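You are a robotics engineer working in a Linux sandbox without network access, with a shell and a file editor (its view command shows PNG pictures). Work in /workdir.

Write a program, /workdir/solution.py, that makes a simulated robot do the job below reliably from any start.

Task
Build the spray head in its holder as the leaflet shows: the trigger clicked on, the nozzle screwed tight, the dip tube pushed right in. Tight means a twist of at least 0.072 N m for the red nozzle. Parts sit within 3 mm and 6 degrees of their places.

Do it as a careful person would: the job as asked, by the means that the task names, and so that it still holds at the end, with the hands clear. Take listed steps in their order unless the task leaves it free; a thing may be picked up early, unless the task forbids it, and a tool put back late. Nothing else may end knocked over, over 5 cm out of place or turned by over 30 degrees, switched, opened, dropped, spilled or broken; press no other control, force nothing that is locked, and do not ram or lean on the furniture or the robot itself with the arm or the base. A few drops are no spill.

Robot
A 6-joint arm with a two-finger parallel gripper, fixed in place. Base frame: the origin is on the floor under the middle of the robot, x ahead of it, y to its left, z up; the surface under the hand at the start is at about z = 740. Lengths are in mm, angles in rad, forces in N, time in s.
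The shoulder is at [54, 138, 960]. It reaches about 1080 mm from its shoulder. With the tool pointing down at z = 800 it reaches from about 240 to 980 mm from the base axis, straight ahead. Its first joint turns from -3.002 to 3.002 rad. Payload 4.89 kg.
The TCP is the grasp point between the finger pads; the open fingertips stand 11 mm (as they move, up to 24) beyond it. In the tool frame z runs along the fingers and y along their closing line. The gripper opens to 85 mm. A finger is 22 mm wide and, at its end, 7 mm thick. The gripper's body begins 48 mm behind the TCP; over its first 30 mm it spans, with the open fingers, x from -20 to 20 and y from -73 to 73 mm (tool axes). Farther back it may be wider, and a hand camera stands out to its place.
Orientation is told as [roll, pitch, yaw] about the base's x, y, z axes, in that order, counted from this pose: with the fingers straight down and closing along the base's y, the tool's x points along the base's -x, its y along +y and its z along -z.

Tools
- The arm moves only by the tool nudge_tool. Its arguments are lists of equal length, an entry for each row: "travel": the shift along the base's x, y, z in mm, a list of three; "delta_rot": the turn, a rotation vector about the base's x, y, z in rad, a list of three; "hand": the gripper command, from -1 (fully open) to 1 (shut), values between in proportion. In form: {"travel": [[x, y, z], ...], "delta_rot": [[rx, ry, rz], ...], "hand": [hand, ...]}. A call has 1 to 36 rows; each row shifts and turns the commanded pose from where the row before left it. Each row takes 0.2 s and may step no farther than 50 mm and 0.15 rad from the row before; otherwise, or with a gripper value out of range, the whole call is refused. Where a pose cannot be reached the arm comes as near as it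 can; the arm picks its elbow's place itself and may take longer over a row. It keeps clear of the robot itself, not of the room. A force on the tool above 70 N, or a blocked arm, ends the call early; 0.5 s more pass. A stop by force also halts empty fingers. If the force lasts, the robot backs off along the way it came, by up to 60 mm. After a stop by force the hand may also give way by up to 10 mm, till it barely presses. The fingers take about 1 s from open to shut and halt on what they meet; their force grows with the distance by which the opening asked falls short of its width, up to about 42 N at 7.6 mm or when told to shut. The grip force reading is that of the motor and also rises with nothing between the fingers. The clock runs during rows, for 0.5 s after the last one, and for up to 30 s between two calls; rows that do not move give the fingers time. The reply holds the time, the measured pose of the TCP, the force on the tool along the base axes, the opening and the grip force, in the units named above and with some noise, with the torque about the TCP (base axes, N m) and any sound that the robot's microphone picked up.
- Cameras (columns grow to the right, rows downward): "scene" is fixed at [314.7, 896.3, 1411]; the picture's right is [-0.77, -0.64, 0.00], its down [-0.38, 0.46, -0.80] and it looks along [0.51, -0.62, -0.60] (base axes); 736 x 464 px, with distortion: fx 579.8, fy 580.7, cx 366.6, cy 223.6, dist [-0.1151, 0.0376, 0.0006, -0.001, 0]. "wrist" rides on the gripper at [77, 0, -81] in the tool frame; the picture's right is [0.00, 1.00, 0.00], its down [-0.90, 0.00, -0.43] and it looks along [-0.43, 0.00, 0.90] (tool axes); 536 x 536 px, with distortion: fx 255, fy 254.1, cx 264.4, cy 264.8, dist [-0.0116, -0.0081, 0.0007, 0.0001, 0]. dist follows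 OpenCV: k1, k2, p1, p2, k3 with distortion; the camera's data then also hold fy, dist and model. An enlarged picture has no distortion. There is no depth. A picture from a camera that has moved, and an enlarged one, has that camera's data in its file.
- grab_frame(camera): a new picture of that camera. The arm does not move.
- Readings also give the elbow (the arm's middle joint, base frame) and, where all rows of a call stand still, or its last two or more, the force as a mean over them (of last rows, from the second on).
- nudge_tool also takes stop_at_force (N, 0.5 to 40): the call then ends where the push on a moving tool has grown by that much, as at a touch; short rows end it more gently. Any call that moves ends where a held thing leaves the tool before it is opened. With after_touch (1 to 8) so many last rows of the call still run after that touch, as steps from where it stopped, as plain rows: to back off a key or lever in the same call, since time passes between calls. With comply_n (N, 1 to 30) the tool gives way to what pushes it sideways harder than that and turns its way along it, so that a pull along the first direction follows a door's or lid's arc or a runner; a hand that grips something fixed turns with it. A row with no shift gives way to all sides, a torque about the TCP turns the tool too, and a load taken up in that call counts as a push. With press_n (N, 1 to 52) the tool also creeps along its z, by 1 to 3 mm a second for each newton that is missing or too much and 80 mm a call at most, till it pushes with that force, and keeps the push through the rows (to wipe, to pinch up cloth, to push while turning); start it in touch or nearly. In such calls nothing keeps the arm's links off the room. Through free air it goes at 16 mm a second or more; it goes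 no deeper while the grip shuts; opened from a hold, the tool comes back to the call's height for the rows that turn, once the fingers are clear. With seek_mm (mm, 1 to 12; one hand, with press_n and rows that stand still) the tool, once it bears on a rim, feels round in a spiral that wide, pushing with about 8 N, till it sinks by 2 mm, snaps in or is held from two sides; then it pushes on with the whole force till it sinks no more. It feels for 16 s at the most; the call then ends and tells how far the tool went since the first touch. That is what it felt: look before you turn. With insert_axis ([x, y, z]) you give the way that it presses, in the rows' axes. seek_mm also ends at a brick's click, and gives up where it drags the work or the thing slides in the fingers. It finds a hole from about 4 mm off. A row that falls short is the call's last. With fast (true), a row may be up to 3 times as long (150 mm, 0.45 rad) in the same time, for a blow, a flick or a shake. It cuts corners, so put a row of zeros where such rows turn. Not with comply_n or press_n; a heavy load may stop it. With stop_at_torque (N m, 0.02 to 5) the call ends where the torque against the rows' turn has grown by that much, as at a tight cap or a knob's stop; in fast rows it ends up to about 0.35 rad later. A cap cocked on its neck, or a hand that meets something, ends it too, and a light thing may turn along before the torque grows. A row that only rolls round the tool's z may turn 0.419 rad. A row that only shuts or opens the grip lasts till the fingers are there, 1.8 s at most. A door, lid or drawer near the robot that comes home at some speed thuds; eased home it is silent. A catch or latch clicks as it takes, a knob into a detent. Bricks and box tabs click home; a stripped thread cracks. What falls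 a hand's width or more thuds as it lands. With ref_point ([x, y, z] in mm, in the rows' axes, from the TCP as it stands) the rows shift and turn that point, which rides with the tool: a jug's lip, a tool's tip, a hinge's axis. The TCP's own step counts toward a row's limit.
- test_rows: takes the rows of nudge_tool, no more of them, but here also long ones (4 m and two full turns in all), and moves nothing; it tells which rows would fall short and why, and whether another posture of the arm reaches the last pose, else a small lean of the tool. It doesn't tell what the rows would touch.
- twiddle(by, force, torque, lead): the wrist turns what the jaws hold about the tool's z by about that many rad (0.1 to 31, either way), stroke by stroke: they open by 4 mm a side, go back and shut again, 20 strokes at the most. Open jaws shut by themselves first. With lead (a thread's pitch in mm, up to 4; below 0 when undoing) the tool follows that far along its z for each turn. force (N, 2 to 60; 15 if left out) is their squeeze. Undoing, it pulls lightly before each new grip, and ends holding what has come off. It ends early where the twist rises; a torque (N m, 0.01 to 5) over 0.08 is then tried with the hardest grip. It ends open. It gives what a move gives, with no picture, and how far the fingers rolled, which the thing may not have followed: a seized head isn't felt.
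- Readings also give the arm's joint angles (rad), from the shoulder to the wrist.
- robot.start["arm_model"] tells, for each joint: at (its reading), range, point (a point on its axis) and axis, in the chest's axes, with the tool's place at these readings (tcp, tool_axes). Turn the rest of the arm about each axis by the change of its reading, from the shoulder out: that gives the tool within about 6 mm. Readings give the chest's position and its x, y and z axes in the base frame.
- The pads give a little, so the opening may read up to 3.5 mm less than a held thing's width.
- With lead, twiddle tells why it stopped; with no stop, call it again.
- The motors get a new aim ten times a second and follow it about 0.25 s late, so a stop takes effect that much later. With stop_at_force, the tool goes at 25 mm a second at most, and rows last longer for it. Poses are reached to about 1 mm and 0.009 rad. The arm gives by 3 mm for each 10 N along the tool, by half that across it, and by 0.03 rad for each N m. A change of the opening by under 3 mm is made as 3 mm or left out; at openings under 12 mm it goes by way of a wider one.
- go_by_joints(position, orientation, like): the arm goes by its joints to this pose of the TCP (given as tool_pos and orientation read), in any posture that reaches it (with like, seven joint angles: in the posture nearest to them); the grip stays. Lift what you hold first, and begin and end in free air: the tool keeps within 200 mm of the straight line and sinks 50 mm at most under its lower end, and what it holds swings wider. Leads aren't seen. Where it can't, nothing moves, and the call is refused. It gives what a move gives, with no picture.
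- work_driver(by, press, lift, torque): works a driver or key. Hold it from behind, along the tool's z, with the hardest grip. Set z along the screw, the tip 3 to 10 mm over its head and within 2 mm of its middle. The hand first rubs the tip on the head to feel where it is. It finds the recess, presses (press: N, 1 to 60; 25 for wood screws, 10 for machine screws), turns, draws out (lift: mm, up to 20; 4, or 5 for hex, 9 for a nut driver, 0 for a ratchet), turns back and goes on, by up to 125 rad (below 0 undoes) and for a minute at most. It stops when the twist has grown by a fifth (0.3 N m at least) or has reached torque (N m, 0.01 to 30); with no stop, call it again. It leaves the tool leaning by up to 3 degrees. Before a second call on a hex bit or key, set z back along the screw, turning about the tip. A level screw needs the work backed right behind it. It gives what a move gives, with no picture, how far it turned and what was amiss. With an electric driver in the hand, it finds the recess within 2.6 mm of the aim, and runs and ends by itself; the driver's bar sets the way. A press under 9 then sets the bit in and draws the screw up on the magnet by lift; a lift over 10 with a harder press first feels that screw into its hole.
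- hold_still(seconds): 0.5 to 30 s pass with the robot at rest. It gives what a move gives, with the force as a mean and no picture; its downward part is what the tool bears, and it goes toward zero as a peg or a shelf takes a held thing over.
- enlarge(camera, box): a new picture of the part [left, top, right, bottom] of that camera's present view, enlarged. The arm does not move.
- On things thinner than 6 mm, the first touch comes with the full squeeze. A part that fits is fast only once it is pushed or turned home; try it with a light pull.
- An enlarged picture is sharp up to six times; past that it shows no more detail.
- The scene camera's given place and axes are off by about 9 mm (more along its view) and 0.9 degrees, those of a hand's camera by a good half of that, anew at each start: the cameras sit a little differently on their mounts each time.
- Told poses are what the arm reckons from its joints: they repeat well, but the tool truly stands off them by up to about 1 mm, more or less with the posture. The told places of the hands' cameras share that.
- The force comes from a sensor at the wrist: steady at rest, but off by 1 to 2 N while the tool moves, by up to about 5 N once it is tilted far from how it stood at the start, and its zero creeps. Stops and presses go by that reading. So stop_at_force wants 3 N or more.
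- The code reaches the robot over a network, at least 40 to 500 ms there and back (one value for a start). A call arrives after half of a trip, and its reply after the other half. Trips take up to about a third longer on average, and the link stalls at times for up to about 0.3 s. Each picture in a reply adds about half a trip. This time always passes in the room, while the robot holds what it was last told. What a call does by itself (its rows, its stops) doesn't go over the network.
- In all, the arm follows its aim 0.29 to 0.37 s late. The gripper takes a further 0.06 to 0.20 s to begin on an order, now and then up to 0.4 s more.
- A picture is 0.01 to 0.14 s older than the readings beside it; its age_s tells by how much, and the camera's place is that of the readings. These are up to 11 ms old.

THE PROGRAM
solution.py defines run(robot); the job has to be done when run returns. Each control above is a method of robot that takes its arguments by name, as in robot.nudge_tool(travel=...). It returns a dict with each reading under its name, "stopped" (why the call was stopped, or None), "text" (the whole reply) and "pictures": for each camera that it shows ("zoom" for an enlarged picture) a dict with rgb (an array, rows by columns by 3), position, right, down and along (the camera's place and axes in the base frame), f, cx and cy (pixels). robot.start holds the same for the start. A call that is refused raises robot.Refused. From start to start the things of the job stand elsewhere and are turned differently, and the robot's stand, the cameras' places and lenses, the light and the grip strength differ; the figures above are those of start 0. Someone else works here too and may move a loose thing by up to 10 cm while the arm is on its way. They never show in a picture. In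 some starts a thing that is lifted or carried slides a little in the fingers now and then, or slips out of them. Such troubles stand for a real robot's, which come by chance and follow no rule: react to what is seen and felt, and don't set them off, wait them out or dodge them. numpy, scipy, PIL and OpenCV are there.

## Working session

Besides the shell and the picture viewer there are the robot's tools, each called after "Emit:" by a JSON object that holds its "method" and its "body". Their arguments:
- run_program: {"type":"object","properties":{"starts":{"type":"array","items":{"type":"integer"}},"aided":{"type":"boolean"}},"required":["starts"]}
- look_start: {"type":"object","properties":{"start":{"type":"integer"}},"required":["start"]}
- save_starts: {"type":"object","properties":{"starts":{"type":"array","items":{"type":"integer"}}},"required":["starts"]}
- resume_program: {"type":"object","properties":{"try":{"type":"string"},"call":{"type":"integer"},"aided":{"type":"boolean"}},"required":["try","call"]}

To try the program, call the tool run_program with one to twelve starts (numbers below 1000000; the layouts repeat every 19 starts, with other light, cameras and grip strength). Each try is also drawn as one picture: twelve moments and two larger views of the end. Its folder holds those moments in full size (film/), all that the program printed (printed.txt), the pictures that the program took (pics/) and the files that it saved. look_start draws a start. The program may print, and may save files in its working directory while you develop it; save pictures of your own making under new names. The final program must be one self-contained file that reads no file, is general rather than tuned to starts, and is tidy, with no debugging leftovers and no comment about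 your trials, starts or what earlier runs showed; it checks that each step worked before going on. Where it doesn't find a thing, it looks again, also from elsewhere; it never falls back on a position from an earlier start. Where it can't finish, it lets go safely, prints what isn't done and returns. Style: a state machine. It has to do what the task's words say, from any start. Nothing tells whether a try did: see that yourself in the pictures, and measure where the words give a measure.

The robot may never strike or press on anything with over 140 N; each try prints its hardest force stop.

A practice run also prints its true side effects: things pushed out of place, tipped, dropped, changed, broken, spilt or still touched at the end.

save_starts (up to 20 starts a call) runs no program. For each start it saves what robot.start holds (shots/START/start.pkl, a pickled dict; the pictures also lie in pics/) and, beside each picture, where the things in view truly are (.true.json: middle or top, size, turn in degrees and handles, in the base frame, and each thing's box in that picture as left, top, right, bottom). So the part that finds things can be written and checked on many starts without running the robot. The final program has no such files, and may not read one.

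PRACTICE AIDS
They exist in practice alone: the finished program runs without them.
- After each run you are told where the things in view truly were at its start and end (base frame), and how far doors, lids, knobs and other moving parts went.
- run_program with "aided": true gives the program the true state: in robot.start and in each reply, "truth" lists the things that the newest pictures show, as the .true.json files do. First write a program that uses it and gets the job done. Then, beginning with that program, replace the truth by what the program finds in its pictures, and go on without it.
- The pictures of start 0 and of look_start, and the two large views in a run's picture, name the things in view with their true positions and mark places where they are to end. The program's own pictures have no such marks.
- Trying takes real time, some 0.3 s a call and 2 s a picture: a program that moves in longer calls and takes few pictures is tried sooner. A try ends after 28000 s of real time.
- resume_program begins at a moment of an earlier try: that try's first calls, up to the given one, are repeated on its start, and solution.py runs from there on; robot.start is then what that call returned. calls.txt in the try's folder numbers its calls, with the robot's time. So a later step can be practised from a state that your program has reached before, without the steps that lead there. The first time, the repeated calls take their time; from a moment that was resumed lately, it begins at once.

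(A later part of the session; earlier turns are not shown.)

```bash
cd /workdir; ls; wc -l src/*.py dev/*.py; cat src/a_geom.py
```

```text
data
dev
mont.py
pics
runs
shots
solution.py
src
start0
   252 src/a_geom.py
   240 src/b_fit.py
   302 src/c_world.py
   157 src/d_arm.py
   192 src/e_plan.py
   464 src/f_job.py
    37 dev/base.py
    43 dev/cal0.py
    78 dev/dbg.py
    16 dev/ds.py
    19 dev/e1.py
    44 dev/e2.py
    36 dev/e3.py
    33 dev/e4.py
    15 dev/e5.py
     5 dev/ed.py
   134 dev/fit0.py
    16 dev/ld.py
    31 dev/ld2.py
    12 dev/lg.py
    17 dev/m1.py
    13 dev/m2.py
    15 dev/m3.py
    43 dev/m4.py
    16 dev/m5.py
    27 dev/m6.py
    10 dev/mk.py
    20 dev/mkdata.py
     9 dev/ov.py
    23 dev/rec.py
    21 dev/rep.py
    16 dev/sh.py
    14 dev/show.py
    17 dev/t_cal.py
    19 dev/t_carve.py
    36 dev/t_col.py
    19 dev/t_hand.py
    42 dev/t_he.py
    21 dev/t_insp.py
    30 dev/t_insp2.py
    17 dev/t_mem.py
    26 dev/t_mos.py
    25 dev/t_rest.py
    19 dev/t_spot.py
    21 dev/t_spot2.py
    10 dev/t_tube.py
    49 dev/x1.py
    13 dev/x2.py
    24 dev/x3.py
    17 dev/x4.py
    16 dev/x5.py
  2791 total
"""Builds the spray head in its holder, step by step as the leaflet shows.

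Parts are found by colour and then located by fitting their outlines to enlarged
pictures of the wrist camera. A state machine (Job) picks, fits and checks one
part after the other. Lengths are in mm, poses are 4 x 4 matrices in the base frame.
"""
from collections import namedtuple
from copy import copy
from itertools import product

import cv2
import numpy as np
from numpy.linalg import inv, norm
from scipy.spatial import ConvexHull, cKDTree
from scipy.spatial.transform import Rotation

UP = np.array([0.0, 0.0, 1.0])
TABLE_Z = 740.0
BOARD_Z = TABLE_Z + 8.7


class Setback(Exception):
    """A step did not go as planned; the state machine looks again and retries."""


# ---------------------------------------------------------------- geometry

def shift(*offset):
    T = np.eye(4)
    T[:3, 3] = offset
    return T


def turn(*rotvec):
    T = np.eye(4)
    T[:3, :3] = cv2.Rodrigues(np.array(rotvec, float))[0]
    return T


def apply(T, points):
    return np.asarray(points, float) @ T[:3, :3].T + T[:3, 3]


def rotvec(T):
    return Rotation.from_matrix(T[:3, :3]).as_rotvec()


def unit(v):
    return v / norm(v, axis=-1, keepdims=True)


def wrap(angle):
    return (angle + np.pi) % (2 * np.pi) - np.pi


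def heading(v):
    return np.arctan2(v[1], v[0])


def angle_between(a, b):
    return np.arccos(np.clip(unit(a) @ unit(b), -1, 1))


def placed(point, yaw=0.0, pitch=0.0):
    return shift(*point) @ turn(0, 0, yaw) @ turn(0, pitch, 0)


def raised(pose, height):
    return shift(0, 0, height) @ pose


def backed(hand, distance):
    return hand @ shift(0, 0, -distance)


def hand_at(point, yaw=0.0, lean=0.0):
    """Hand pose. The camera looks along yaw; with lean > 0 the fingers point that way too."""
    return placed(point, yaw, np.pi - lean)


# ---------------------------------------------------------------- shapes

def block(x, y, z, bevel=0.0):
    """Corner points of a box, with rounded edges if bevel is given."""
    rounding = unit(np.array([(1, 0, 0), (0, 1, 0), (0, 0, 1), (1, 1, 0), (1, 0, 1), (0, 1, 1.0)])) - 1
    return np.unique([np.array([cx, cy, cz]) + bevel * r * (sx, sy, sz)
                      for sx, cx in zip((-1, 1), sorted(x))
                      for sy, cy in zip((-1, 1), sorted(y))
                      for sz, cz in zip((-1, 1), sorted(z)) for r in rounding], axis=0)


def lathe(profile, frame=np.eye(4), sides=40):
    """Points of a round solid about the frame's z, from (radius, height) pairs."""
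    a = np.arange(sides) * 2 * np.pi / sides
    return apply(frame, np.concatenate([np.c_[r * np.cos(a), r * np.sin(a), 0 * a + z] for r, z in profile]))


def prism(outline, y):
    return np.array([(x, side, z) for x, z in outline for side in y], float)


class Shape:
    """A union of convex solids, with rings (the rims of bores) drawn on it.

    The ends (balls: middle, radius) of a long thing count more in a fit, for only they tell where it lies lengthwise.
    """

    def __init__(self, solids, rings=(), ends=()):
        edges, self.planes, skin = [], [], []
        for points in solids:
            hull = ConvexHull(points)
            normals = hull.equations[:, :3]
            for face, (corners, neighbours) in enumerate(zip(hull.simplices, hull.neighbors)):
                for k, other in enumerate(neighbours):
                    if other > face and normals[face] @ normals[other] < 0.99999:
                        edges.append((points[corners[k - 1]], points[corners[k - 2]], normals[face], normals[other]))
            self.planes.append(np.unique(hull.equations.round(4), axis=0))
            skin += [self._cover(points[corners]) for corners in hull.simplices]
        for radius, frame in rings:
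            ring = lathe([(radius, 0)], frame)
            edges += [(a, b, frame[:3, 2], frame[:3, 2]) for a, b in zip(ring, np.roll(ring, 1, 0))]
        self.a, self.b, self.left, self.right = np.array(edges).transpose(1, 0, 2)
        fold = (self.left * self.right).sum(1)
        self.sharp = (fold < np.cos(np.radians(38))) | (fold > 0.999999)
        self.solids, self.rings, self.ends = solids, rings, list(ends)
        self.corners = np.concatenate(solids)
        self.middle = (self.corners.min(0) + self.corners.max(0)) / 2
        self.radius = norm(self.corners - self.middle, axis=1).max()
        skin = np.concatenate(skin)
        cell = np.clip(self.radius / 40, 1.5, 3)
        self.skin = skin[np.unique(np.round(skin / cell), axis=0, return_index=True)[1]]
        self.landmarks, gaps = np.zeros((70, 3)), np.full(len(self.skin), np.inf)
        for landmark in self.landmarks:  # each as far as can be from those before
            landmark[:] = self.skin[gaps.argmax()]
            gaps = np.minimum(gaps, norm(self.skin - landmark, axis=1))

    @staticmethod
    def _cover(triangle):
        n = int(min(60, norm(triangle - np.roll(triangle, 1, 0), axis=1).max() / 2 + 1))
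        i, j = np.triu_indices(n + 1)
        return np.c_[i, j - i, n - j] @ triangle / n

    def hides(self, points, eye, margin=-0.12):
        """Which of the points this shape hides from the eye (all in the shape's frame)."""
        hidden = np.zeros(len(points), bool)
        for planes in self.planes:
            rate = (eye - points) @ planes[:, :3].T
            meet = (margin - points @ planes[:, :3].T - planes[:, 3]) / np.where(rate == 0, 1e-12, rate)
            hidden |= np.where(rate < 0, meet, 0).max(1, initial=0) < np.where(rate >= 0, meet, 1).min(1, initial=1)
        for radius, frame in self.rings:  # what lies in a bore shows through its mouth
            inner, outer = apply(inv(frame), points), apply(inv(frame), eye)
            mouth = inner + (outer - inner) * inner[:, 2:] / (inner[:, 2:] - outer[2])
            hidden &= (inner[:, 2] * outer[2] > 0) | (norm([inner[:, :2], mouth[:, :2]], axis=2).max(0) > radius - 0.3)
        return hidden

    def edges(self, eye, step):
        """Points, step apart, on the edges seen from the eye, and the edges' directions."""
        left = ((eye - self.a) * self.left).sum(1) > 0
        right = ((eye - self.a) * self.right).sum(1) > 0
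        shown = (left != right) | (left & right & self.sharp)
        a, along = self.a[shown], (self.b - self.a)[shown]
        length = norm(np.cross(along, unit(eye - a)), axis=1)
        ends = np.cumsum(length)
        marks = np.arange(step / 2, length.sum(), step)
        k = np.searchsorted(ends, marks)
        points = a[k] + along[k] * (1 - (ends[k] - marks) / length[k])[:, None]
        seen = ~self.hides(points, eye)
        return points[seen], unit(along[k])[seen]


def mirrored(points):
    return [points, points * (1, -1, 1)]


def tip_reach(width):
    """How far the fingertips stand beyond the TCP at this opening."""
    return np.sqrt(57.15 ** 2 - (width / 2 - 6.1) ** 2) - 33.3


def pads(width):
    tip, arc = tip_reach(width), np.linspace(0, np.pi / 2, 7)
    outline = [(side * (6.1 + 4.9 * np.cos(a)), tip - 4.9 + 4.9 * np.sin(a)) for side in (-1, 1) for a in arc]
    outline += [(-11, tip - 37.4), (11, tip - 37.4)]
    half = width / 2
    return Shape(mirrored(prism(outline, (half, half + 1.56))) + mirrored(prism(outline, (half + 1.56, half + 6.55))))


def hand_boxes(shut, opened):
    """The room that the hand takes between two openings, as rows of x, |y| and z ranges in its own frame."""
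    inner, outer, tip, back = shut / 2, opened / 2, max(tip_reach(shut), tip_reach(opened)), tip_reach(opened)
    return np.array([
        (-11, 11, inner, outer + 6.6, back - 37, tip),          # pads
        (-8, 8, inner, outer + 10, back - 37, tip - 4),         # their backs
        (-8, 8, inner, outer + 14, back - 37, tip - 11),
        (-14.5, 14.5, inner, outer + 39, back - 58, tip - 37),  # finger joints
        (-20, 20, inner, 60, -48, tip - 52),                    # links
        (-20, 20, 0, 74, -100, -48),                            # palm
        (-42, 42, 0, 44, -200, -98),                            # flange
        (-56, -30, 0, 18, -123, -83),                           # plug
        (35, 100, 0, 22, -130, -84)])                           # camera


def box_gap(points, boxes):
    """How near points in the hand's frame come to its boxes, up to 15 mm."""
    points = np.c_[points[:, 0], abs(points[:, 1]), points[:, 2]]
    low, high = boxes[:, ::2], boxes[:, 1::2]
    points = points[((points > low.min(0) - 15) & (points < high.max(0) + 15)).all(1)][:, None]
    return norm(np.maximum(low - points, points - high).clip(0), axis=2).min(initial=15)


def fingers(width):
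    """The fingers as far as the wrist camera sees them."""
    return Shape([solid for box in hand_boxes(width, width)[:4] for solid in mirrored(block(*box.reshape(3, 2)))])


# Places in the pump body's frame: z runs up the barrel, x toward the collar.
BARREL_TOP = shift(0, 0, 72)
CYLINDER_TOP = shift(24, 0, 44)
COLLAR = shift(42, 0, 16.5) @ turn(0, np.pi / 2, 0)

SHAPES = {
    "board": Shape(
        [block((-134, 134), (-309, 309), (-0.1, 0)), block((10, 40), (-270, -157), (0, 7.5)),
         block((-90, -60), (157, 163), (0, 20.6))]
        + [block(x, (y - 4, y + 4), (0, top)) for y in (-130, -230)
           for x, top in (((-100, -60), 11.8), ((-88.5, -71.5), 16.5))]),
    "leaflet": Shape([prism([(0, 0), (135, 265), (192, 0)], (-210, 210))]),
    "holder": Shape(
        [block((-105, 105), (-40, 40), (0, 8), 1.3), block((-98.8, -7), (-26.2, 26.2), (5, 24), 1.3),
         block((-98.8, -91.5), (-18.2, 18.2), (22, 34), 1), block((70, 80), (-12, 12), (6, 37.5))]
        + mirrored(block((-91.5, -43), (12.5, 18.2), (22, 34), 1))
        + mirrored(block((-32.7, -12.4), (17.1, 22.1), (22, 34), 1))
        + mirrored(block((-12.4, -7), (8, 22.1), (22, 34), 1))
        + mirrored(prism([(12, 36), (12, 45.8), (8, 45.8), (3.5, 40.5), (3.5, 36)], (70, 80))[:, [1, 0, 2]])),
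    "body": Shape(
        [lathe([(7.5, 43), (7.5, 72)]), lathe([(10.8, -27), (10.8, 0)], CYLINDER_TOP),
         np.r_[block((-14, 8.2), (-12, 12), (2, 35), 1.5), block((-10.2, 8.2), (-12, 12), (35, 44.3), 1.5)],
         block((-14, 42), (-12, 12), (0, 18), 2), lathe([(16.45, 0), (16.45, 22)], COLLAR)],
        [(5.25, BARREL_TOP), (8.9, CYLINDER_TOP)]),
    "spring": Shape([lathe([(5.6, 0), (5.6, 13.6)])], [(4.3, turn(np.pi, 0, 0)), (4.3, shift(0, 0, 13.6))]),
    "piston": Shape([lathe([(7.6, 0), (7.6, 18)]), lathe([(4, 17), (4, 22.6), (3, 23.6)])]),
    "trigger": Shape(
        mirrored(block((-18.5, 1), (8, 11.6), (0, 13.2), 0.7))
        + [block((0, 3), (-11.55, 11.55), (2, 17.3), 0.7),
           prism([(1, 17.2), (27.7, 17.6), (28.1, 12.3), (1, 12)], (-7.5, 7.5)),
           prism([(27.7, 17.6), (45.6, 22.4), (47.3, 17.4), (28.1, 12.3)], (-7.5, 7.5)),
           prism([(45.6, 22.4), (60.1, 30), (60.5, 26.4), (47.3, 17.4)], (-7.5, 7.5))]),
    "pin": Shape([lathe([(3.2, 0), (4, 0.9), (4, 19.1), (3.2, 20)])]),
    "nozzle": Shape([lathe([(10.5, 0), (10.5, 19.2), (9, 22)])], [(8.2, turn(np.pi, 0, 0))]),
    "tube": Shape([lathe([(3, 0), (3, 130)]), lathe([(4, 127), (6.45, 131), (6.45, 150), (5.2, 152)])],
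                  ends=[((0, 0, 1), 7), ((0, 0, 139), 16)]),
}
```

```bash
cd /workdir; cat src/b_fit.py
```

```text
# ---------------------------------------------------------------- pictures and outline fitting

CAMERA_ON_HAND = shift(77, 0, -80.6) @ turn(0, -np.arcsin(0.4302), 0) @ turn(0, 0, np.pi / 2)
Fit = namedtuple("Fit", "pose support")


def camera_pose(picture):
    u, _, vt = np.linalg.svd(np.array([picture["right"], picture["down"], picture["along"]]).T)
    T = shift(*picture["position"])
    T[:3, :3] = u @ vt
    return T


def paint(canvas, polygons):
    for polygon in polygons:
        cv2.fillConvexPoly(canvas, np.round(polygon * 16).astype(np.int32), 1, shift=4)
    return canvas


def grown(mask, pixels):
    size = 2 * round(pixels) + 1
    return cv2.dilate(mask, cv2.getStructuringElement(cv2.MORPH_ELLIPSE, (size, size)))


class View:
    """An enlarged picture of the wrist camera, which sits at mount in the hand's frame."""

    def __init__(self, picture, mount, width):
        self.hand = camera_pose(picture) @ inv(CAMERA_ON_HAND)
        self.camera = self.hand @ mount
        self.eye = self.camera[:3, 3]
        self.rgb = np.asarray(picture["rgb"])
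        self.f, self.centre = picture["f"], np.array([picture["cx"], picture["cy"]])
        self.size = np.array(self.rgb.shape[1::-1])
        self.tones = cv2.GaussianBlur(np.sqrt(self.rgb.astype(np.float32) + 4), (0, 0), 0.9)
        self.blockers = [(fingers(width), self.hand)]
        self.focus = None
        self.strengths = {}

    def in_frame(self, frame):
        """The same picture, with this frame in place of the base frame."""
        view, back = copy(self), inv(frame)
        view.hand, view.camera, view.eye = back @ self.hand, back @ self.camera, apply(back, self.eye)
        view.blockers = [(shape, back @ pose) for shape, pose in self.blockers]
        return view

    def project(self, points):
        q = (np.asarray(points) - self.eye) @ self.camera[:3, :3]
        return self.centre + self.f * q[..., :2] / np.maximum(q[..., 2:], 1)

    def shows(self, pixels, border=3):
        return ((pixels > border) & (pixels < self.size - 1 - border)).all(-1)

    def sees(self, points):
        """Which points are in the picture with none of the blockers in front of them."""
        seen = self.shows(self.project(points))
        for other, where in self.blockers:
            seen[seen] = ~other.hides(apply(inv(where), points[seen]), apply(inv(where), self.eye), 0.15)
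        return seen

    def on_level(self, pixels, z):
        """The points at height z that these pixels show."""
        flat = (np.asarray(pixels, float) - self.centre) / self.f
        rays = flat @ self.camera[:3, :2].T + self.camera[:3, 2]
        return self.eye + rays * (z - self.eye[2]) / rays[..., 2:]

    def scale(self, point):
        """Pixels per mm at a point."""
        return self.f / ((point - self.eye) @ self.camera[:3, 2])

    def outlines(self, shape, pose):
        """The solids of a shape as polygons in the picture."""
        return [cv2.convexHull(self.project(apply(pose, solid)).clip(-2e4, 2e4).astype(np.float32))[:, 0]
                for solid in shape.solids]

    def edges(self, shape, pose, count):
        """About count visible edge points of a shape (within the focus): places, pixels and normals in the picture."""
        samples = []
        for middle, radius in [self.focus] if self.focus else [(shape.middle, shape.radius)] + shape.ends:
            step = max(14 * radius / count, 3 / self.scale(apply(pose, middle)))
            points, along = shape.edges(apply(inv(pose), self.eye), step)
            samples.append(np.c_[points, along][norm(points - middle, axis=1) <= radius])
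        samples = np.concatenate(samples)
        points, along = apply(pose, samples[:, :3]), samples[:, 3:] @ pose[:3, :3].T
        pixels, keep = self.project(points), self.sees(points)
        normals = unit(self.project(points + 0.01 * along) - pixels + 1e-9)[:, ::-1] * (1, -1)
        return points[keep], pixels[keep], normals[keep]

    def edge_strength(self, blur):
        """Edge strength (0 to 255) for each of eight directions, spread over blur pixels."""
        if blur in self.strengths:
            return self.strengths[blur]
        smooth = cv2.GaussianBlur(self.tones, (0, 0), max(0.5, blur / 2))
        gx, gy = (cv2.Sobel(smooth, -1, *order, scale=max(1, blur / 2) / 4) for order in ((1, 0), (0, 1)))
        xx, xy, yy = (gx * gx).sum(2), (gx * gy).sum(2), (gy * gy).sum(2)
        maps = []
        for a in np.arange(8) * np.pi / 8:
            c, s = np.float32([np.cos(a), np.sin(a)])
            across, lengthwise = c * c * xx + 2 * c * s * xy + s * s * yy, s * s * xx - 2 * c * s * xy + c * c * yy
            g = np.sqrt(np.maximum(across - 2 * lengthwise, 0))
            maps.append(np.uint8(cv2.GaussianBlur(255 * g / (g + 0.35), (0, 0), max(0.5, blur / 3))))
        self.strengths[blur] = np.array(maps)
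        return self.strengths[blur]

    def nearest_edges(self, pixels, normals, reach):
        """For each pixel: the offset along its normal to the likeliest edge, and that edge's weight."""
        steps = np.arange(-reach - 1.5, reach + 1.6, 0.5)
        profile = 0
        for side in (-1.5, 0, 1.5):
            line = (pixels + side * normals[:, ::-1] * (1, -1))[:, None] + steps[:, None] * normals[:, None]
            profile = profile + cv2.remap(self.tones, line.astype(np.float32), None, cv2.INTER_CUBIC,
                                          borderMode=cv2.BORDER_REPLICATE) / 3
        slope = norm(profile[:, 2:] - profile[:, :-2], axis=2)
        before, here, after, steps = slope[:, :-2], slope[:, 1:-1], slope[:, 2:], steps[2:-2]
        peak = (here >= before) & (here > after)
        best = np.where(peak, np.minimum(here, 0.8) * np.exp(-0.5 * (steps / (0.6 * reach)) ** 2), 0).argmax(1)
        before, here, after, peak = (m[np.arange(len(best)), best] for m in (before, here, after, peak))
        offset = steps[best] + peak * 0.25 * (before - after) / np.minimum(before - 2 * here + after, -1e-6)
        return offset, peak * np.clip((here - 0.07) / 0.25, 0, 1)


def direction_bins(normals):
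    return np.round(np.arctan2(normals[:, 1], normals[:, 0]) * 8 / np.pi).astype(int) % 8


def nudged(pose, pivot, change):
    return shift(*(pivot + change[:3])) @ turn(*change[3:]) @ shift(*-pivot) @ pose


def pixel_motion(view, points, pivot):
    """How the pixels of points move with each of the six pose changes: (n, 2, 6)."""
    moves = [np.broadcast_to(axis, points.shape) for axis in np.eye(3)]
    moves += [np.cross(axis, points - pivot) for axis in np.eye(3)]
    return np.stack([view.project(points + 1e-3 * m) - view.project(points) for m in moves], -1) * 1e3


def search(shots, pose, spread, rounds=3):
    """The pose, within about spread (three shifts, three turns), whose edges match the pictures best."""
    spread, random = np.array(spread, float), np.random.default_rng(0)
    for _ in range(rounds):
        pivot = apply(pose, shots[0][1].middle)
        changes = np.r_[np.zeros((1, 6)), random.uniform(-1, 1, (3000, 6)) * spread]
        scores = np.zeros(len(changes))
        for view, shape in shots:
            points, pixels, normals = view.edges(shape, pose, 160)
            if len(points) == 0:
                continue
            maps = view.edge_strength(int(np.clip(spread[:3].max() * view.scale(pivot) / 6 + 0.5, 1, 10)))
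            moved = np.round(pixels[..., None] + pixel_motion(view, points, pivot) @ changes.T).astype(int)
            u, v = moved[:, 0].clip(0, view.size[0] - 1), moved[:, 1].clip(0, view.size[1] - 1)
            scores += maps[direction_bins(normals)[:, None], v, u].sum(0)
        pose = nudged(pose, pivot, changes[scores.argmax()])
        spread = spread * 0.4
    return pose


def refine(shots, pose, spread, reaches=(7, 5, 3, 2.5), count=450):
    """Least-squares fit of the edges, held to the first pose by spread; support is the share that match."""
    stiffness = np.diag(1 / np.maximum(spread, 1e-5) ** 2) * 30
    total, support = np.zeros(6), 0.0
    for reach in reaches:
        pivot, rows = apply(pose, shots[0][1].middle), []
        for view, shape in shots:
            points, pixels, normals = view.edges(shape, pose, count)
            if len(points):
                slopes = (pixel_motion(view, points, pivot) * normals[..., None]).sum(1)
                rows.append(np.c_[(slopes, *view.nearest_edges(pixels, normals, reach))])
        if not rows:
            return Fit(pose, 0.0)
        rows = np.concatenate(rows)
        slopes, offsets, weights, change = rows[:, :6], rows[:, 6], rows[:, 7], np.zeros(6)
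        for width in np.array([0.8, 0.5, 0.4, 0.3, 0.3, 0.3]) * reach:
            robust = weights / (1 + ((offsets - slopes @ change) / width) ** 2)
            change = np.linalg.solve(slopes.T * robust @ slopes + stiffness,
                                     slopes.T * robust @ offsets - stiffness @ total)
        pose, total = nudged(pose, pivot, change), total + change
        support = np.mean(np.minimum(2 * weights, 1) * (abs(offsets - slopes @ change) < 1.5))
    return Fit(pose, support)


def locate(shots, pose, spread):
    """Search, then refine. shots are (view, shape) pairs that share the pose."""
    return refine(shots, search(shots, pose, spread), np.array(spread, float))


class Blob:
    """The patch of a mask that lies nearest to a point's place in a picture."""

    COMPASS = np.array([np.cos(np.arange(8) * np.pi / 4), np.sin(np.arange(8) * np.pi / 4)])

    def __init__(self, view, mask, point):
        self.view, self.scale = view, view.scale(point)
        solid = 1 - grown(np.uint8(mask < 0.6), 0.25 * self.scale)
        solid = 1 - grown(1 - grown(solid, 2 * self.scale), 1.6 * self.scale)
        self.outside = np.sqrt(cv2.distanceTransform(1 - solid, cv2.DIST_L2, 3) / self.scale + 1) - 1
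        self.outside[[0, -1]] = self.outside[:, [0, -1]] = 1
        count, labels, stats, middles = cv2.connectedComponentsWithStats(solid)
        weights = stats[:, 4] / (norm(middles - view.project(point), axis=1) + 10 * self.scale) ** 2
        pixels = np.argwhere(labels == 1 + weights[1:].argmax())[:, ::-1] if count > 1 else view.size[None] / 2
        self.extents = (pixels @ self.COMPASS).max(0)

    def misfit(self, points):
        """How far sets of points stick out of the mask, and how much of the patch they leave unfilled."""
        pixels = self.view.project(points)
        u, v = np.moveaxis(pixels.clip(0, self.view.size - 1).astype(int), -1, 0)
        unfilled = (self.extents - (pixels @ self.COMPASS).max(-2)).clip(0) / self.scale
        return self.outside[v, u].mean(-1) + 0.25 * (np.sqrt(unfilled + 1) - 1).mean(-1)


def carve(blobs, shape, point, is_round):
    """Poses near a point, in any attitude, at which a shape matches the blobs; the best first, and no two alike."""
    random, skin = np.random.default_rng(0), shape.landmarks - shape.middle

    def misfit(middles, turns):
        points = middles[:, None] + skin @ turns.transpose(0, 2, 1)
        return sum(blob.misfit(points) for blob in blobs) + 0.05 * (TABLE_Z - points[..., 2].min(1)).clip(0)

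    middles = point + random.uniform(-1, 1, (4000, 3)) * (8 + shape.radius / 4)
    turns = Rotation.from_quat(random.normal(size=(4000, 4))).as_matrix()
    best = np.argsort(misfit(middles, turns))[:40]
    for spread in 0.4 * 0.84 ** np.arange(20):
        changes = random.normal(0, spread, (1200, 6)) * random.random((1200, 1)) * (np.arange(1200) % 30 > 0)[:, None]
        middles = middles[best].repeat(30, 0) + changes[:, :3] * (10 + shape.radius / 2)
        turns = Rotation.from_rotvec(changes[:, 3:]).as_matrix() @ turns[best].repeat(30, 0)
        misfits = misfit(middles, turns)
        best = misfits.reshape(40, 30).argmin(1) + 30 * np.arange(40)
    poses, axes = [], slice(2 * is_round, 3)
    for k in best[np.argsort(misfits[best])]:
        pose = np.r_[np.c_[turns[k], middles[k] - turns[k] @ shape.middle], [(0, 0, 0, 1)]]
        if all(norm((pose - other)[:3, axes]) > 0.4 or norm(apply(pose - other, shape.middle)) > 5 for other in poses):
            poses.append(pose)
    return poses


def slide(shots, pose, reach):
    """The pose, moved along its own z by up to reach, whose edges match the pictures best."""
    fits = [refine(shots, pose @ shift(0, 0, along), np.zeros(6), (3,), 150) for along in np.arange(-reach, reach + 1, 2)]
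    return max(fits, key=lambda fit: fit.support).pose
```

```bash
cd /workdir; cat src/c_world.py
```

```text
# ---------------------------------------------------------------- finding things by colour

# Redness and greenness (logarithmic), counted from the board's blue.
HUES = [("blue", -0.7, 0), ("board", 0, 0), ("grey", 0.29, 0), ("table", 0.58, 0.04), ("wood", 0.95, 0.08),
        ("orange", 1.5, 0.18), ("red", 1.45, -0.48), ("green", -0.5, 0.55), ("green", 0.05, 0.24)]

UPRIGHT, LYING, UPSIDE_DOWN = (turn(0, pitch, 0) for pitch in (0, np.pi / 2, np.pi))
ON_SIDE = [turn(np.pi / 2, 0, 0), turn(-np.pi / 2, 0, 0)]
ON_BELLY = turn(0, 0.367, 0)

# hues: a thing's colour, and that of its last solid if it differs; stances: how it can rest;
# turns: how many headings are tried; score: the least match of its colour.
Kind = namedtuple("Kind", "hues stances turns is_round score")
KINDS = {
    "holder": Kind(["grey"], [UPRIGHT], 48, False, 0.4),
    "body": Kind(["grey", "green"], [UPRIGHT, turn(0, -np.pi / 2, 0)] + ON_SIDE, 36, False, 0.3),
    "trigger": Kind(["green"], [ON_BELLY, UPRIGHT, turn(0, np.pi + 0.2, 0)] + ON_SIDE, 36, False, 0.3),
    "tube": Kind(["grey"], [turn(0, np.pi / 2 - 0.026, 0)], 120, True, 0.3),
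    "nozzle": Kind(["red"], [UPRIGHT, LYING, UPSIDE_DOWN], 16, True, 0.4),
    "piston": Kind(["blue"], [UPRIGHT, LYING, UPSIDE_DOWN], 16, True, 0.4),
    "pin": Kind(["orange"], [UPRIGHT, LYING], 16, True, 0.35),
    "spring": Kind(["grey"], [UPRIGHT, LYING], 16, True, 0.25),
}
PLAN = np.stack(np.mgrid[150:1300:4, -500:1100:4], -1).astype(float)


def log_colours(rgb):
    return np.log(cv2.GaussianBlur(rgb.astype(np.float32), (0, 0), 0.8) + 4)


def hue_masks(rgb, balance, hues):
    r, g, b = (log_colours(rgb) - balance).transpose(2, 0, 1)
    nearest = np.argmin([(r - b - red) ** 2 + (g - (r + b) / 2 - green) ** 2 for _, red, green in HUES], 0)
    return [np.float32([name == hue for name, _, _ in HUES])[nearest] for hue in hues]


def plan_points(z):
    return np.dstack([PLAN, np.full(PLAN.shape[:2], z)])


def match_plan(plan, patches, z):
    """Where on the plan a pattern of weighted rectangles fits best: pose and score."""
    best = Fit(None, -np.inf)
    for yaw in np.radians(np.arange(-30, 31, 2)):
        local = apply(turn(0, 0, -yaw), np.dstack([*np.mgrid[-360:361:4, -360:361:4], np.zeros((181, 181))]))
        kernel = sum(weight * (abs(local[..., 0] - np.mean(x)) < np.ptp(x) / 2) * (abs(local[..., 1]) < half)
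                     for x, half, weight in patches)
        scores = cv2.filter2D(plan, -1, kernel / kernel.clip(0).sum(), borderType=cv2.BORDER_CONSTANT)
        if scores.max() > best.support:
            best = Fit(placed((*PLAN.reshape(-1, 2)[scores.argmax()], z), yaw), scores.max())
    return best


def board_in_scene(picture):
    """The board's rough pose: the bluest rectangle of its size in the scene camera's picture."""
    points = apply(inv(camera_pose(picture)), plan_points(BOARD_Z).reshape(-1, 3))
    lens = np.array([[picture["f"], 0, picture["cx"]], [0, picture["fy"], picture["cy"]], [0, 0, 1]])
    pixels = cv2.projectPoints(points, np.zeros(3), np.zeros(3), lens, np.array(picture["dist"]))[0]
    logs = cv2.remap(log_colours(picture["rgb"]), pixels.reshape(PLAN.shape).astype(np.float32), None, cv2.INTER_LINEAR)
    seen, blueness = logs.all(2), logs[..., 2] - logs[..., 0]
    plan = seen * np.clip((blueness - np.median(blueness[seen]) - 0.25) * 10, -1, 1)
    return match_plan(plan, [((-134, 134), 309, 1)], BOARD_Z)


def match_silhouette(view, masks, shape, pose, zoom):
    """Slides a silhouette over the masks (given at this zoom) to where it fits best nearby."""
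    middle = apply(pose, shape.middle)
    scale = view.scale(middle) * zoom
    polygons, play = [p * zoom for p in view.outlines(shape, pose)], round(shape.radius * scale)
    gap, rim = play / 20, play / 20 + 3 * scale
    corner = np.floor(np.concatenate(polygons).min(0) - rim - 2)
    size = (np.concatenate(polygons).max(0) + rim + 3 - corner).astype(int)
    inside = paint(np.zeros(size[::-1], np.float32), [p - corner for p in polygons])
    depths = [norm(apply(pose, solid.mean(0)) - view.eye) for solid in shape.solids]
    before = paint(np.zeros_like(inside), [p - corner for p, depth in zip(polygons, depths) if depth < depths[-1]])
    last = paint(np.zeros_like(inside), [polygons[-1] - corner]) * (1 - before)
    ring, scores = grown(inside, rim) - grown(inside, gap), 0
    for mask, area in zip(masks, [inside - last, last] if len(masks) > 1 else [inside]):
        window = cv2.warpAffine(mask, np.c_[np.eye(2), play - corner], (size + 2 * play).tolist())
        scores += cv2.matchTemplate(window, area / inside.sum() - 1.5 * ring / ring.sum(), cv2.TM_CCORR)
    _, score, _, at = cv2.minMaxLoc(scores)
    found = view.on_level(view.project(middle) + (np.array(at) - play) / zoom, middle[2])
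    return Fit(shift(*(found - middle)) @ pose, score)


# ---------------------------------------------------------------- what stands where

class World:
    """The poses of the things, as last seen."""

    def __init__(self, board):
        self.poses = {"board": board}
        self.balance = np.zeros(3)
        self.mirages = []
        self.riders = {}

    def put(self, name, pose):
        """Sets a thing's pose, and with it the poses of the parts built on it."""
        self.poses[name] = pose
        for rider, (base, relative) in self.riders.items():
            if base == name:
                self.put(rider, pose @ relative)

    def mount(self, name, base, pose):
        self.riders[name] = base, inv(self.poses[base]) @ pose
        self.put(name, pose)

    def forget(self, name):
        for lost in [name] + (list(self.riders) if name == "holder" else []):
            self.poses.pop(lost, None)

    def middle(self, name):
        return apply(self.poses[name], SHAPES[name].middle)

    def distance(self, a, b):
        """The gap between two things, seen from above."""
        first, second = (apply(self.poses[name], SHAPES[name].skin[::3])[:, :2] for name in (a, b))
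        return cKDTree(first).query(second)[0].min()

    def beyond_board(self, points):
        return (abs(apply(inv(self.poses["board"]), points)[..., :2]) - (135, 310)).max(-1)

    def ground(self, points, overhang=0.0):
        return np.where(self.beyond_board(points) < overhang, BOARD_Z, TABLE_Z)

    def standing(self, name, stance, point):
        """The pose of a thing that rests in this stance with its middle over a point."""
        shape = SHAPES[name]
        pose = shift(point[0], point[1], 0) @ stance @ shift(*-shape.middle)
        return shift(0, 0, self.ground(point, shape.radius / 4) - apply(pose, shape.corners)[:, 2].min()) @ pose

    def grounded(self, view, name, pose):
        """A pose, slid along the line of sight until the thing rests on the board or the table."""
        shape = SHAPES[name]
        middle = apply(pose, shape.middle)
        drop = apply(pose, shape.corners)[:, 2].min() - self.ground(middle, shape.radius / 4)
        return shift(*(view.on_level(view.project(middle), middle[2] - drop) - middle)) @ pose

    def height(self, name, pose):
        """How far a thing at this pose floats above the board or the table."""
        corners = apply(pose, SHAPES[name].corners)
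        return (corners[:, 2] - self.ground(corners)).min()

    def unlikeliness(self, name, pose):
        height = self.height(name, pose)
        return 0.1 * max(0, -height - 1.5) + 0.01 * np.clip(height - 2.5, 0, 5)

    def learn_fixtures(self, views):
        """Takes the colour balance, the board's pose and the leaflet's from pictures of the whole workplace."""
        points = plan_points(BOARD_Z - 4)
        pixels = [view.project(points).astype(np.float32) for view in views]
        nearest = np.argmin([abs(p - view.size / 2).max(-1) for p, view in zip(pixels, views)], 0)
        mosaic = np.choose(nearest[..., None], [cv2.remap(v.rgb, p, None, cv2.INTER_LINEAR) for p, v in zip(pixels, views)])
        seen = mosaic.any(2)
        self.balance = np.median(log_colours(mosaic)[seen & (self.beyond_board(points) < -20)], 0)
        blue, grey = hue_masks(mosaic, self.balance, ["board", "grey"])
        board = match_plan(seen * blue, [((-134, 134), 309, 1)], BOARD_Z)
        if board.support < 0.5:
            raise Setback("the board is not in view")
        leaflet = match_plan(seen * grey, [((0, 24), 210, 1), ((-24, 0), 210, -1)], TABLE_Z)
        for name, rough in (("board", board), ("leaflet", leaflet)):
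            if rough.support > 0.4:
                shots = [(view, SHAPES[name]) for view in views]
                self.poses[name] = locate(shots, rough.pose, (12, 30, 0, 0, 0, 0.06)).pose

    def masks(self, view, name):
        """The pixels of a thing's colours that no other known thing accounts for."""
        hues, scale = KINDS[name].hues, view.scale(view.on_level(view.size / 2, BOARD_Z))
        masks = hue_masks(view.rgb, self.balance, hues)
        grey = cv2.cvtColor(view.rgb, cv2.COLOR_RGB2GRAY)
        around = cv2.medianBlur(grey, 2 * round(min(16 * scale, 100)) + 1)
        if name == "spring":  # it mirrors its surroundings, but is dark between its coils
            masks = [np.maximum(masks[0], np.float32(0.5) * (grey < 0.7 * around))]
        polygons = [p for shape, pose in view.blockers for p in view.outlines(shape, pose)]
        for other, pose in self.poses.items():
            alike = "grey" in hues or other in KINDS and set(hues) & set(KINDS[other].hues)
            if other == "leaflet" or alike and other not in (name, "holder"):
                polygons += view.outlines(SHAPES[other], pose)[other == "board":]
        free = 1 - grown(paint(np.zeros_like(masks[0]), polygons), 2 * scale)
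        masks = [mask * free for mask in masks]
        if hues[0] == "grey" and name != "holder" and "holder" in self.poses:  # what lies on it is brighter
            holder = grown(paint(np.zeros_like(grey), view.outlines(SHAPES["holder"], self.poses["holder"])), 2 * scale) > 0
            if holder.any():
                masks[0][holder & (grey < 1.5 * np.minimum(around, 1.3 * np.median(grey[holder])))] = 0
        return masks

    def spot(self, view, name):
        """Rough poses at which the picture's colours look like this thing, the best first."""
        kind, shape = KINDS[name], SHAPES[name]
        scale = view.scale(view.on_level(view.size / 2, BOARD_Z))
        zoom = min(1, max(0.7, 25 / shape.radius) / scale)
        masks = [cv2.warpAffine(cv2.GaussianBlur(mask, (0, 0), 0.4 / zoom), np.eye(2, 3) * zoom,
                                (view.size * zoom).astype(int).tolist()) for mask in self.masks(view, name)]
        thickness = np.ptp(shape.corners, axis=0).min() * scale * zoom
        density = cv2.GaussianBlur(masks[-1], (0, 0), 0.3 * thickness)
        peaks = (density >= grown(density, thickness)) & (density > kind.score)
        found, tried = [], []
        for peak in cv2.connectedComponentsWithStats(peaks.astype(np.uint8))[3][1:] / zoom:
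            point = view.on_level(peak, BOARD_Z + 8)
            if (self.beyond_board(point) > 160 or not view.shows(peak, 5 * scale)
                    or any(norm(point - other) < shape.radius / 2 for other in tried)):
                continue
            tried.append(point)
            for stance in kind.stances:
                turns = 1 if kind.is_round and abs(stance[2, 2]) > 0.9 else kind.turns
                fits = [match_silhouette(view, masks, shape, self.standing(name, turn(0, 0, yaw) @ stance, point), zoom)
                        for yaw in np.arange(turns) * 2 * np.pi / turns]
                found += [Fit(self.grounded(view, name, fit.pose), fit.support) for k, fit in enumerate(fits)
                          if fit.support >= max(fits[k - 1].support, fits[(k + 1) % turns].support, kind.score)]
        return found

    @staticmethod
    def settle(name, views, rough):
        """Fits a thing's edges, from a rough pose, in those pictures that show it."""
        shape = SHAPES[name]
        shots = [(view, shape) for view in views if view.shows(view.project(apply(rough, shape.corners))).mean() > 0.2]
        if not shots:
            return Fit(rough, 0.0)
        stereo = max(norm(view.eye - shots[0][0].eye) for view, _ in shots) > 50
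        depth, tilt = (12, 0.17) if stereo and name in ("trigger", "tube") else (0, 0)
        reach = 3 + shape.radius / 15
        fit = locate(shots, rough, (reach, reach, depth, tilt, tilt, 2 * np.pi / KINDS[name].turns))
        if shape.ends:
            return locate(shots, slide(shots, fit.pose, 24), (2, 2, depth / 6, tilt / 6, tilt / 6, 0.02))
        return fit

    def examine(self, name, views, point):
        """The fit of a thing near a point in close pictures from several sides, however it may lie."""
        shape, shots = SHAPES[name], [(view, SHAPES[name]) for view in views]
        rough = sorted(self.spot(views[0], name), key=lambda fit: -fit.support)
        rough = [fit.pose for fit in rough if norm(apply(fit.pose, shape.middle) - point) < 20][:3]
        fits = [self.settle(name, views, pose) for pose in rough + [self.poses[name]]]
        if name == "holder":
            return max(fits, key=lambda fit: fit.support)
        blobs = [Blob(view, sum(self.masks(view, name)), point) for view in views]
        poses = carve(blobs, shape, point, KINDS[name].is_round)[:5]
        poses += [fit.pose for fit in sorted(fits, key=lambda fit: -fit.support)[:2]]
        fits = [locate(shots, slide(shots, pose, 8) if shape.ends else pose, (2, 2, 3, 0.1, 0.1, 0.1)) for pose in poses]
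        lengths = np.array([sum(len(view.edges(shape, fit.pose, 450)[0]) for view in views) for fit in fits]) + 1
        rated = [(fit.support - 0.35) * length / lengths.mean() - self.unlikeliness(name, fit.pose)
                 - 0.7 * np.mean([blob.misfit(apply(fit.pose, shape.landmarks)) for blob in blobs])
                 for fit, length in zip(fits, lengths)]
        dbg('  examine', [f"{r:.2f}({f.support:.2f}/{f.pose[2, 2]:.1f}/{self.height(name, f.pose):.0f})" for r, f in zip(rated, fits)])  #DBG
        best = fits[np.argmax(rated)]
        return Fit(self.levelled(name, shots, best.pose), best.support)

    def scan(self, views, names):
        """Looks for these things, and forgets those that have gone from where the pictures show."""
        for name in names:
            rough = sorted((fit for view in views for fit in self.spot(view, name)),
                           key=lambda fit: self.doubt(name, fit.pose) - fit.support)[:5]
            fits = [self.settle(name, views, fit.pose) for fit in rough]
            least = 0.35 if "grey" in KINDS[name].hues else 0.15
            rated = [(fit.support + first.support - self.doubt(name, fit.pose), k)
                     for k, (fit, first) in enumerate(zip(fits, rough)) if fit.support > least]
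            dbg('  scan', name, [f"{a.support:.2f}+{b.support:.2f}@{apply(b.pose, SHAPES[name].middle)[:2].round()}" for a, b in zip(rough, fits)], tr(name))  #DBG
            if rated:
                self.put(name, fits[max(rated)[1]].pose)
            elif name in self.poses:
                corners = apply(self.poses[name], SHAPES[name].corners)
                if any(view.shows(view.project(corners)).all() for view in views):
                    self.forget(name)

    def doubt(self, name, pose):
        """Grows with each time that a closer look found no such thing at this place."""
        middle = apply(pose, SHAPES[name].middle)
        return sum(0.3 for other, point in self.mirages if other == name and norm((middle - point)[:2]) < 20)

    def recheck(self, view, name):
        """Makes sure that a thing is still in its place, or looks for it in the same picture."""
        pose, shape = self.poses[name], SHAPES[name]
        inside = paint(np.zeros(view.size[::-1], np.float32), view.outlines(shape, pose))
        if (sum(self.masks(view, name)) * inside).sum() < 0.9 * KINDS[name].score * inside.sum() \
                or self.settle(name, [view], pose).support < 0.55:
            self.scan([view], [name])

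    def presence(self, shots, name, pose):
        """How surely these shots show a thing at this pose, by its colour and by its edges: from 0 to 1."""
        colours, edges = [], []
        for view, shape in shots:
            skin = apply(pose, shape.skin)
            u, v = view.project(skin[view.sees(skin)]).round().astype(int).T
            colours += list(sum(hue_masks(view.rgb, self.balance, KINDS[name].hues))[v, u])
            _, pixels, normals = view.edges(shape, pose, 300)
            u, v = pixels.round().astype(int).T
            edges += list(view.edge_strength(2)[direction_bins(normals), v, u] / 255)
        return min(sum(values) / max(len(values), 20) for values in (colours, edges))

    def levelled(self, name, shots, pose):
        """A pose, put exactly into the stance that it is close to."""
        for stance in KINDS[name].stances if name not in ("trigger", "tube") else []:
            if KINDS[name].is_round:
                target = unit(pose[:3, 2] * (1, 1, 0) + 1e-9) if stance is LYING else stance[:3, 2]
                now = pose[:3, 2]
            else:
                target, now = UP, pose[:3, :3] @ stance[2, :3]
            if angle_between(now, target) < (0.17 if name == "spring" else 0.06):
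                pose = nudged(pose, apply(pose, SHAPES[name].middle), np.r_[0, 0, 0, np.cross(now, target)])
                return refine(shots, pose, np.array((2, 2, 2, 0, 0, 0.05))).pose
        return pose
```

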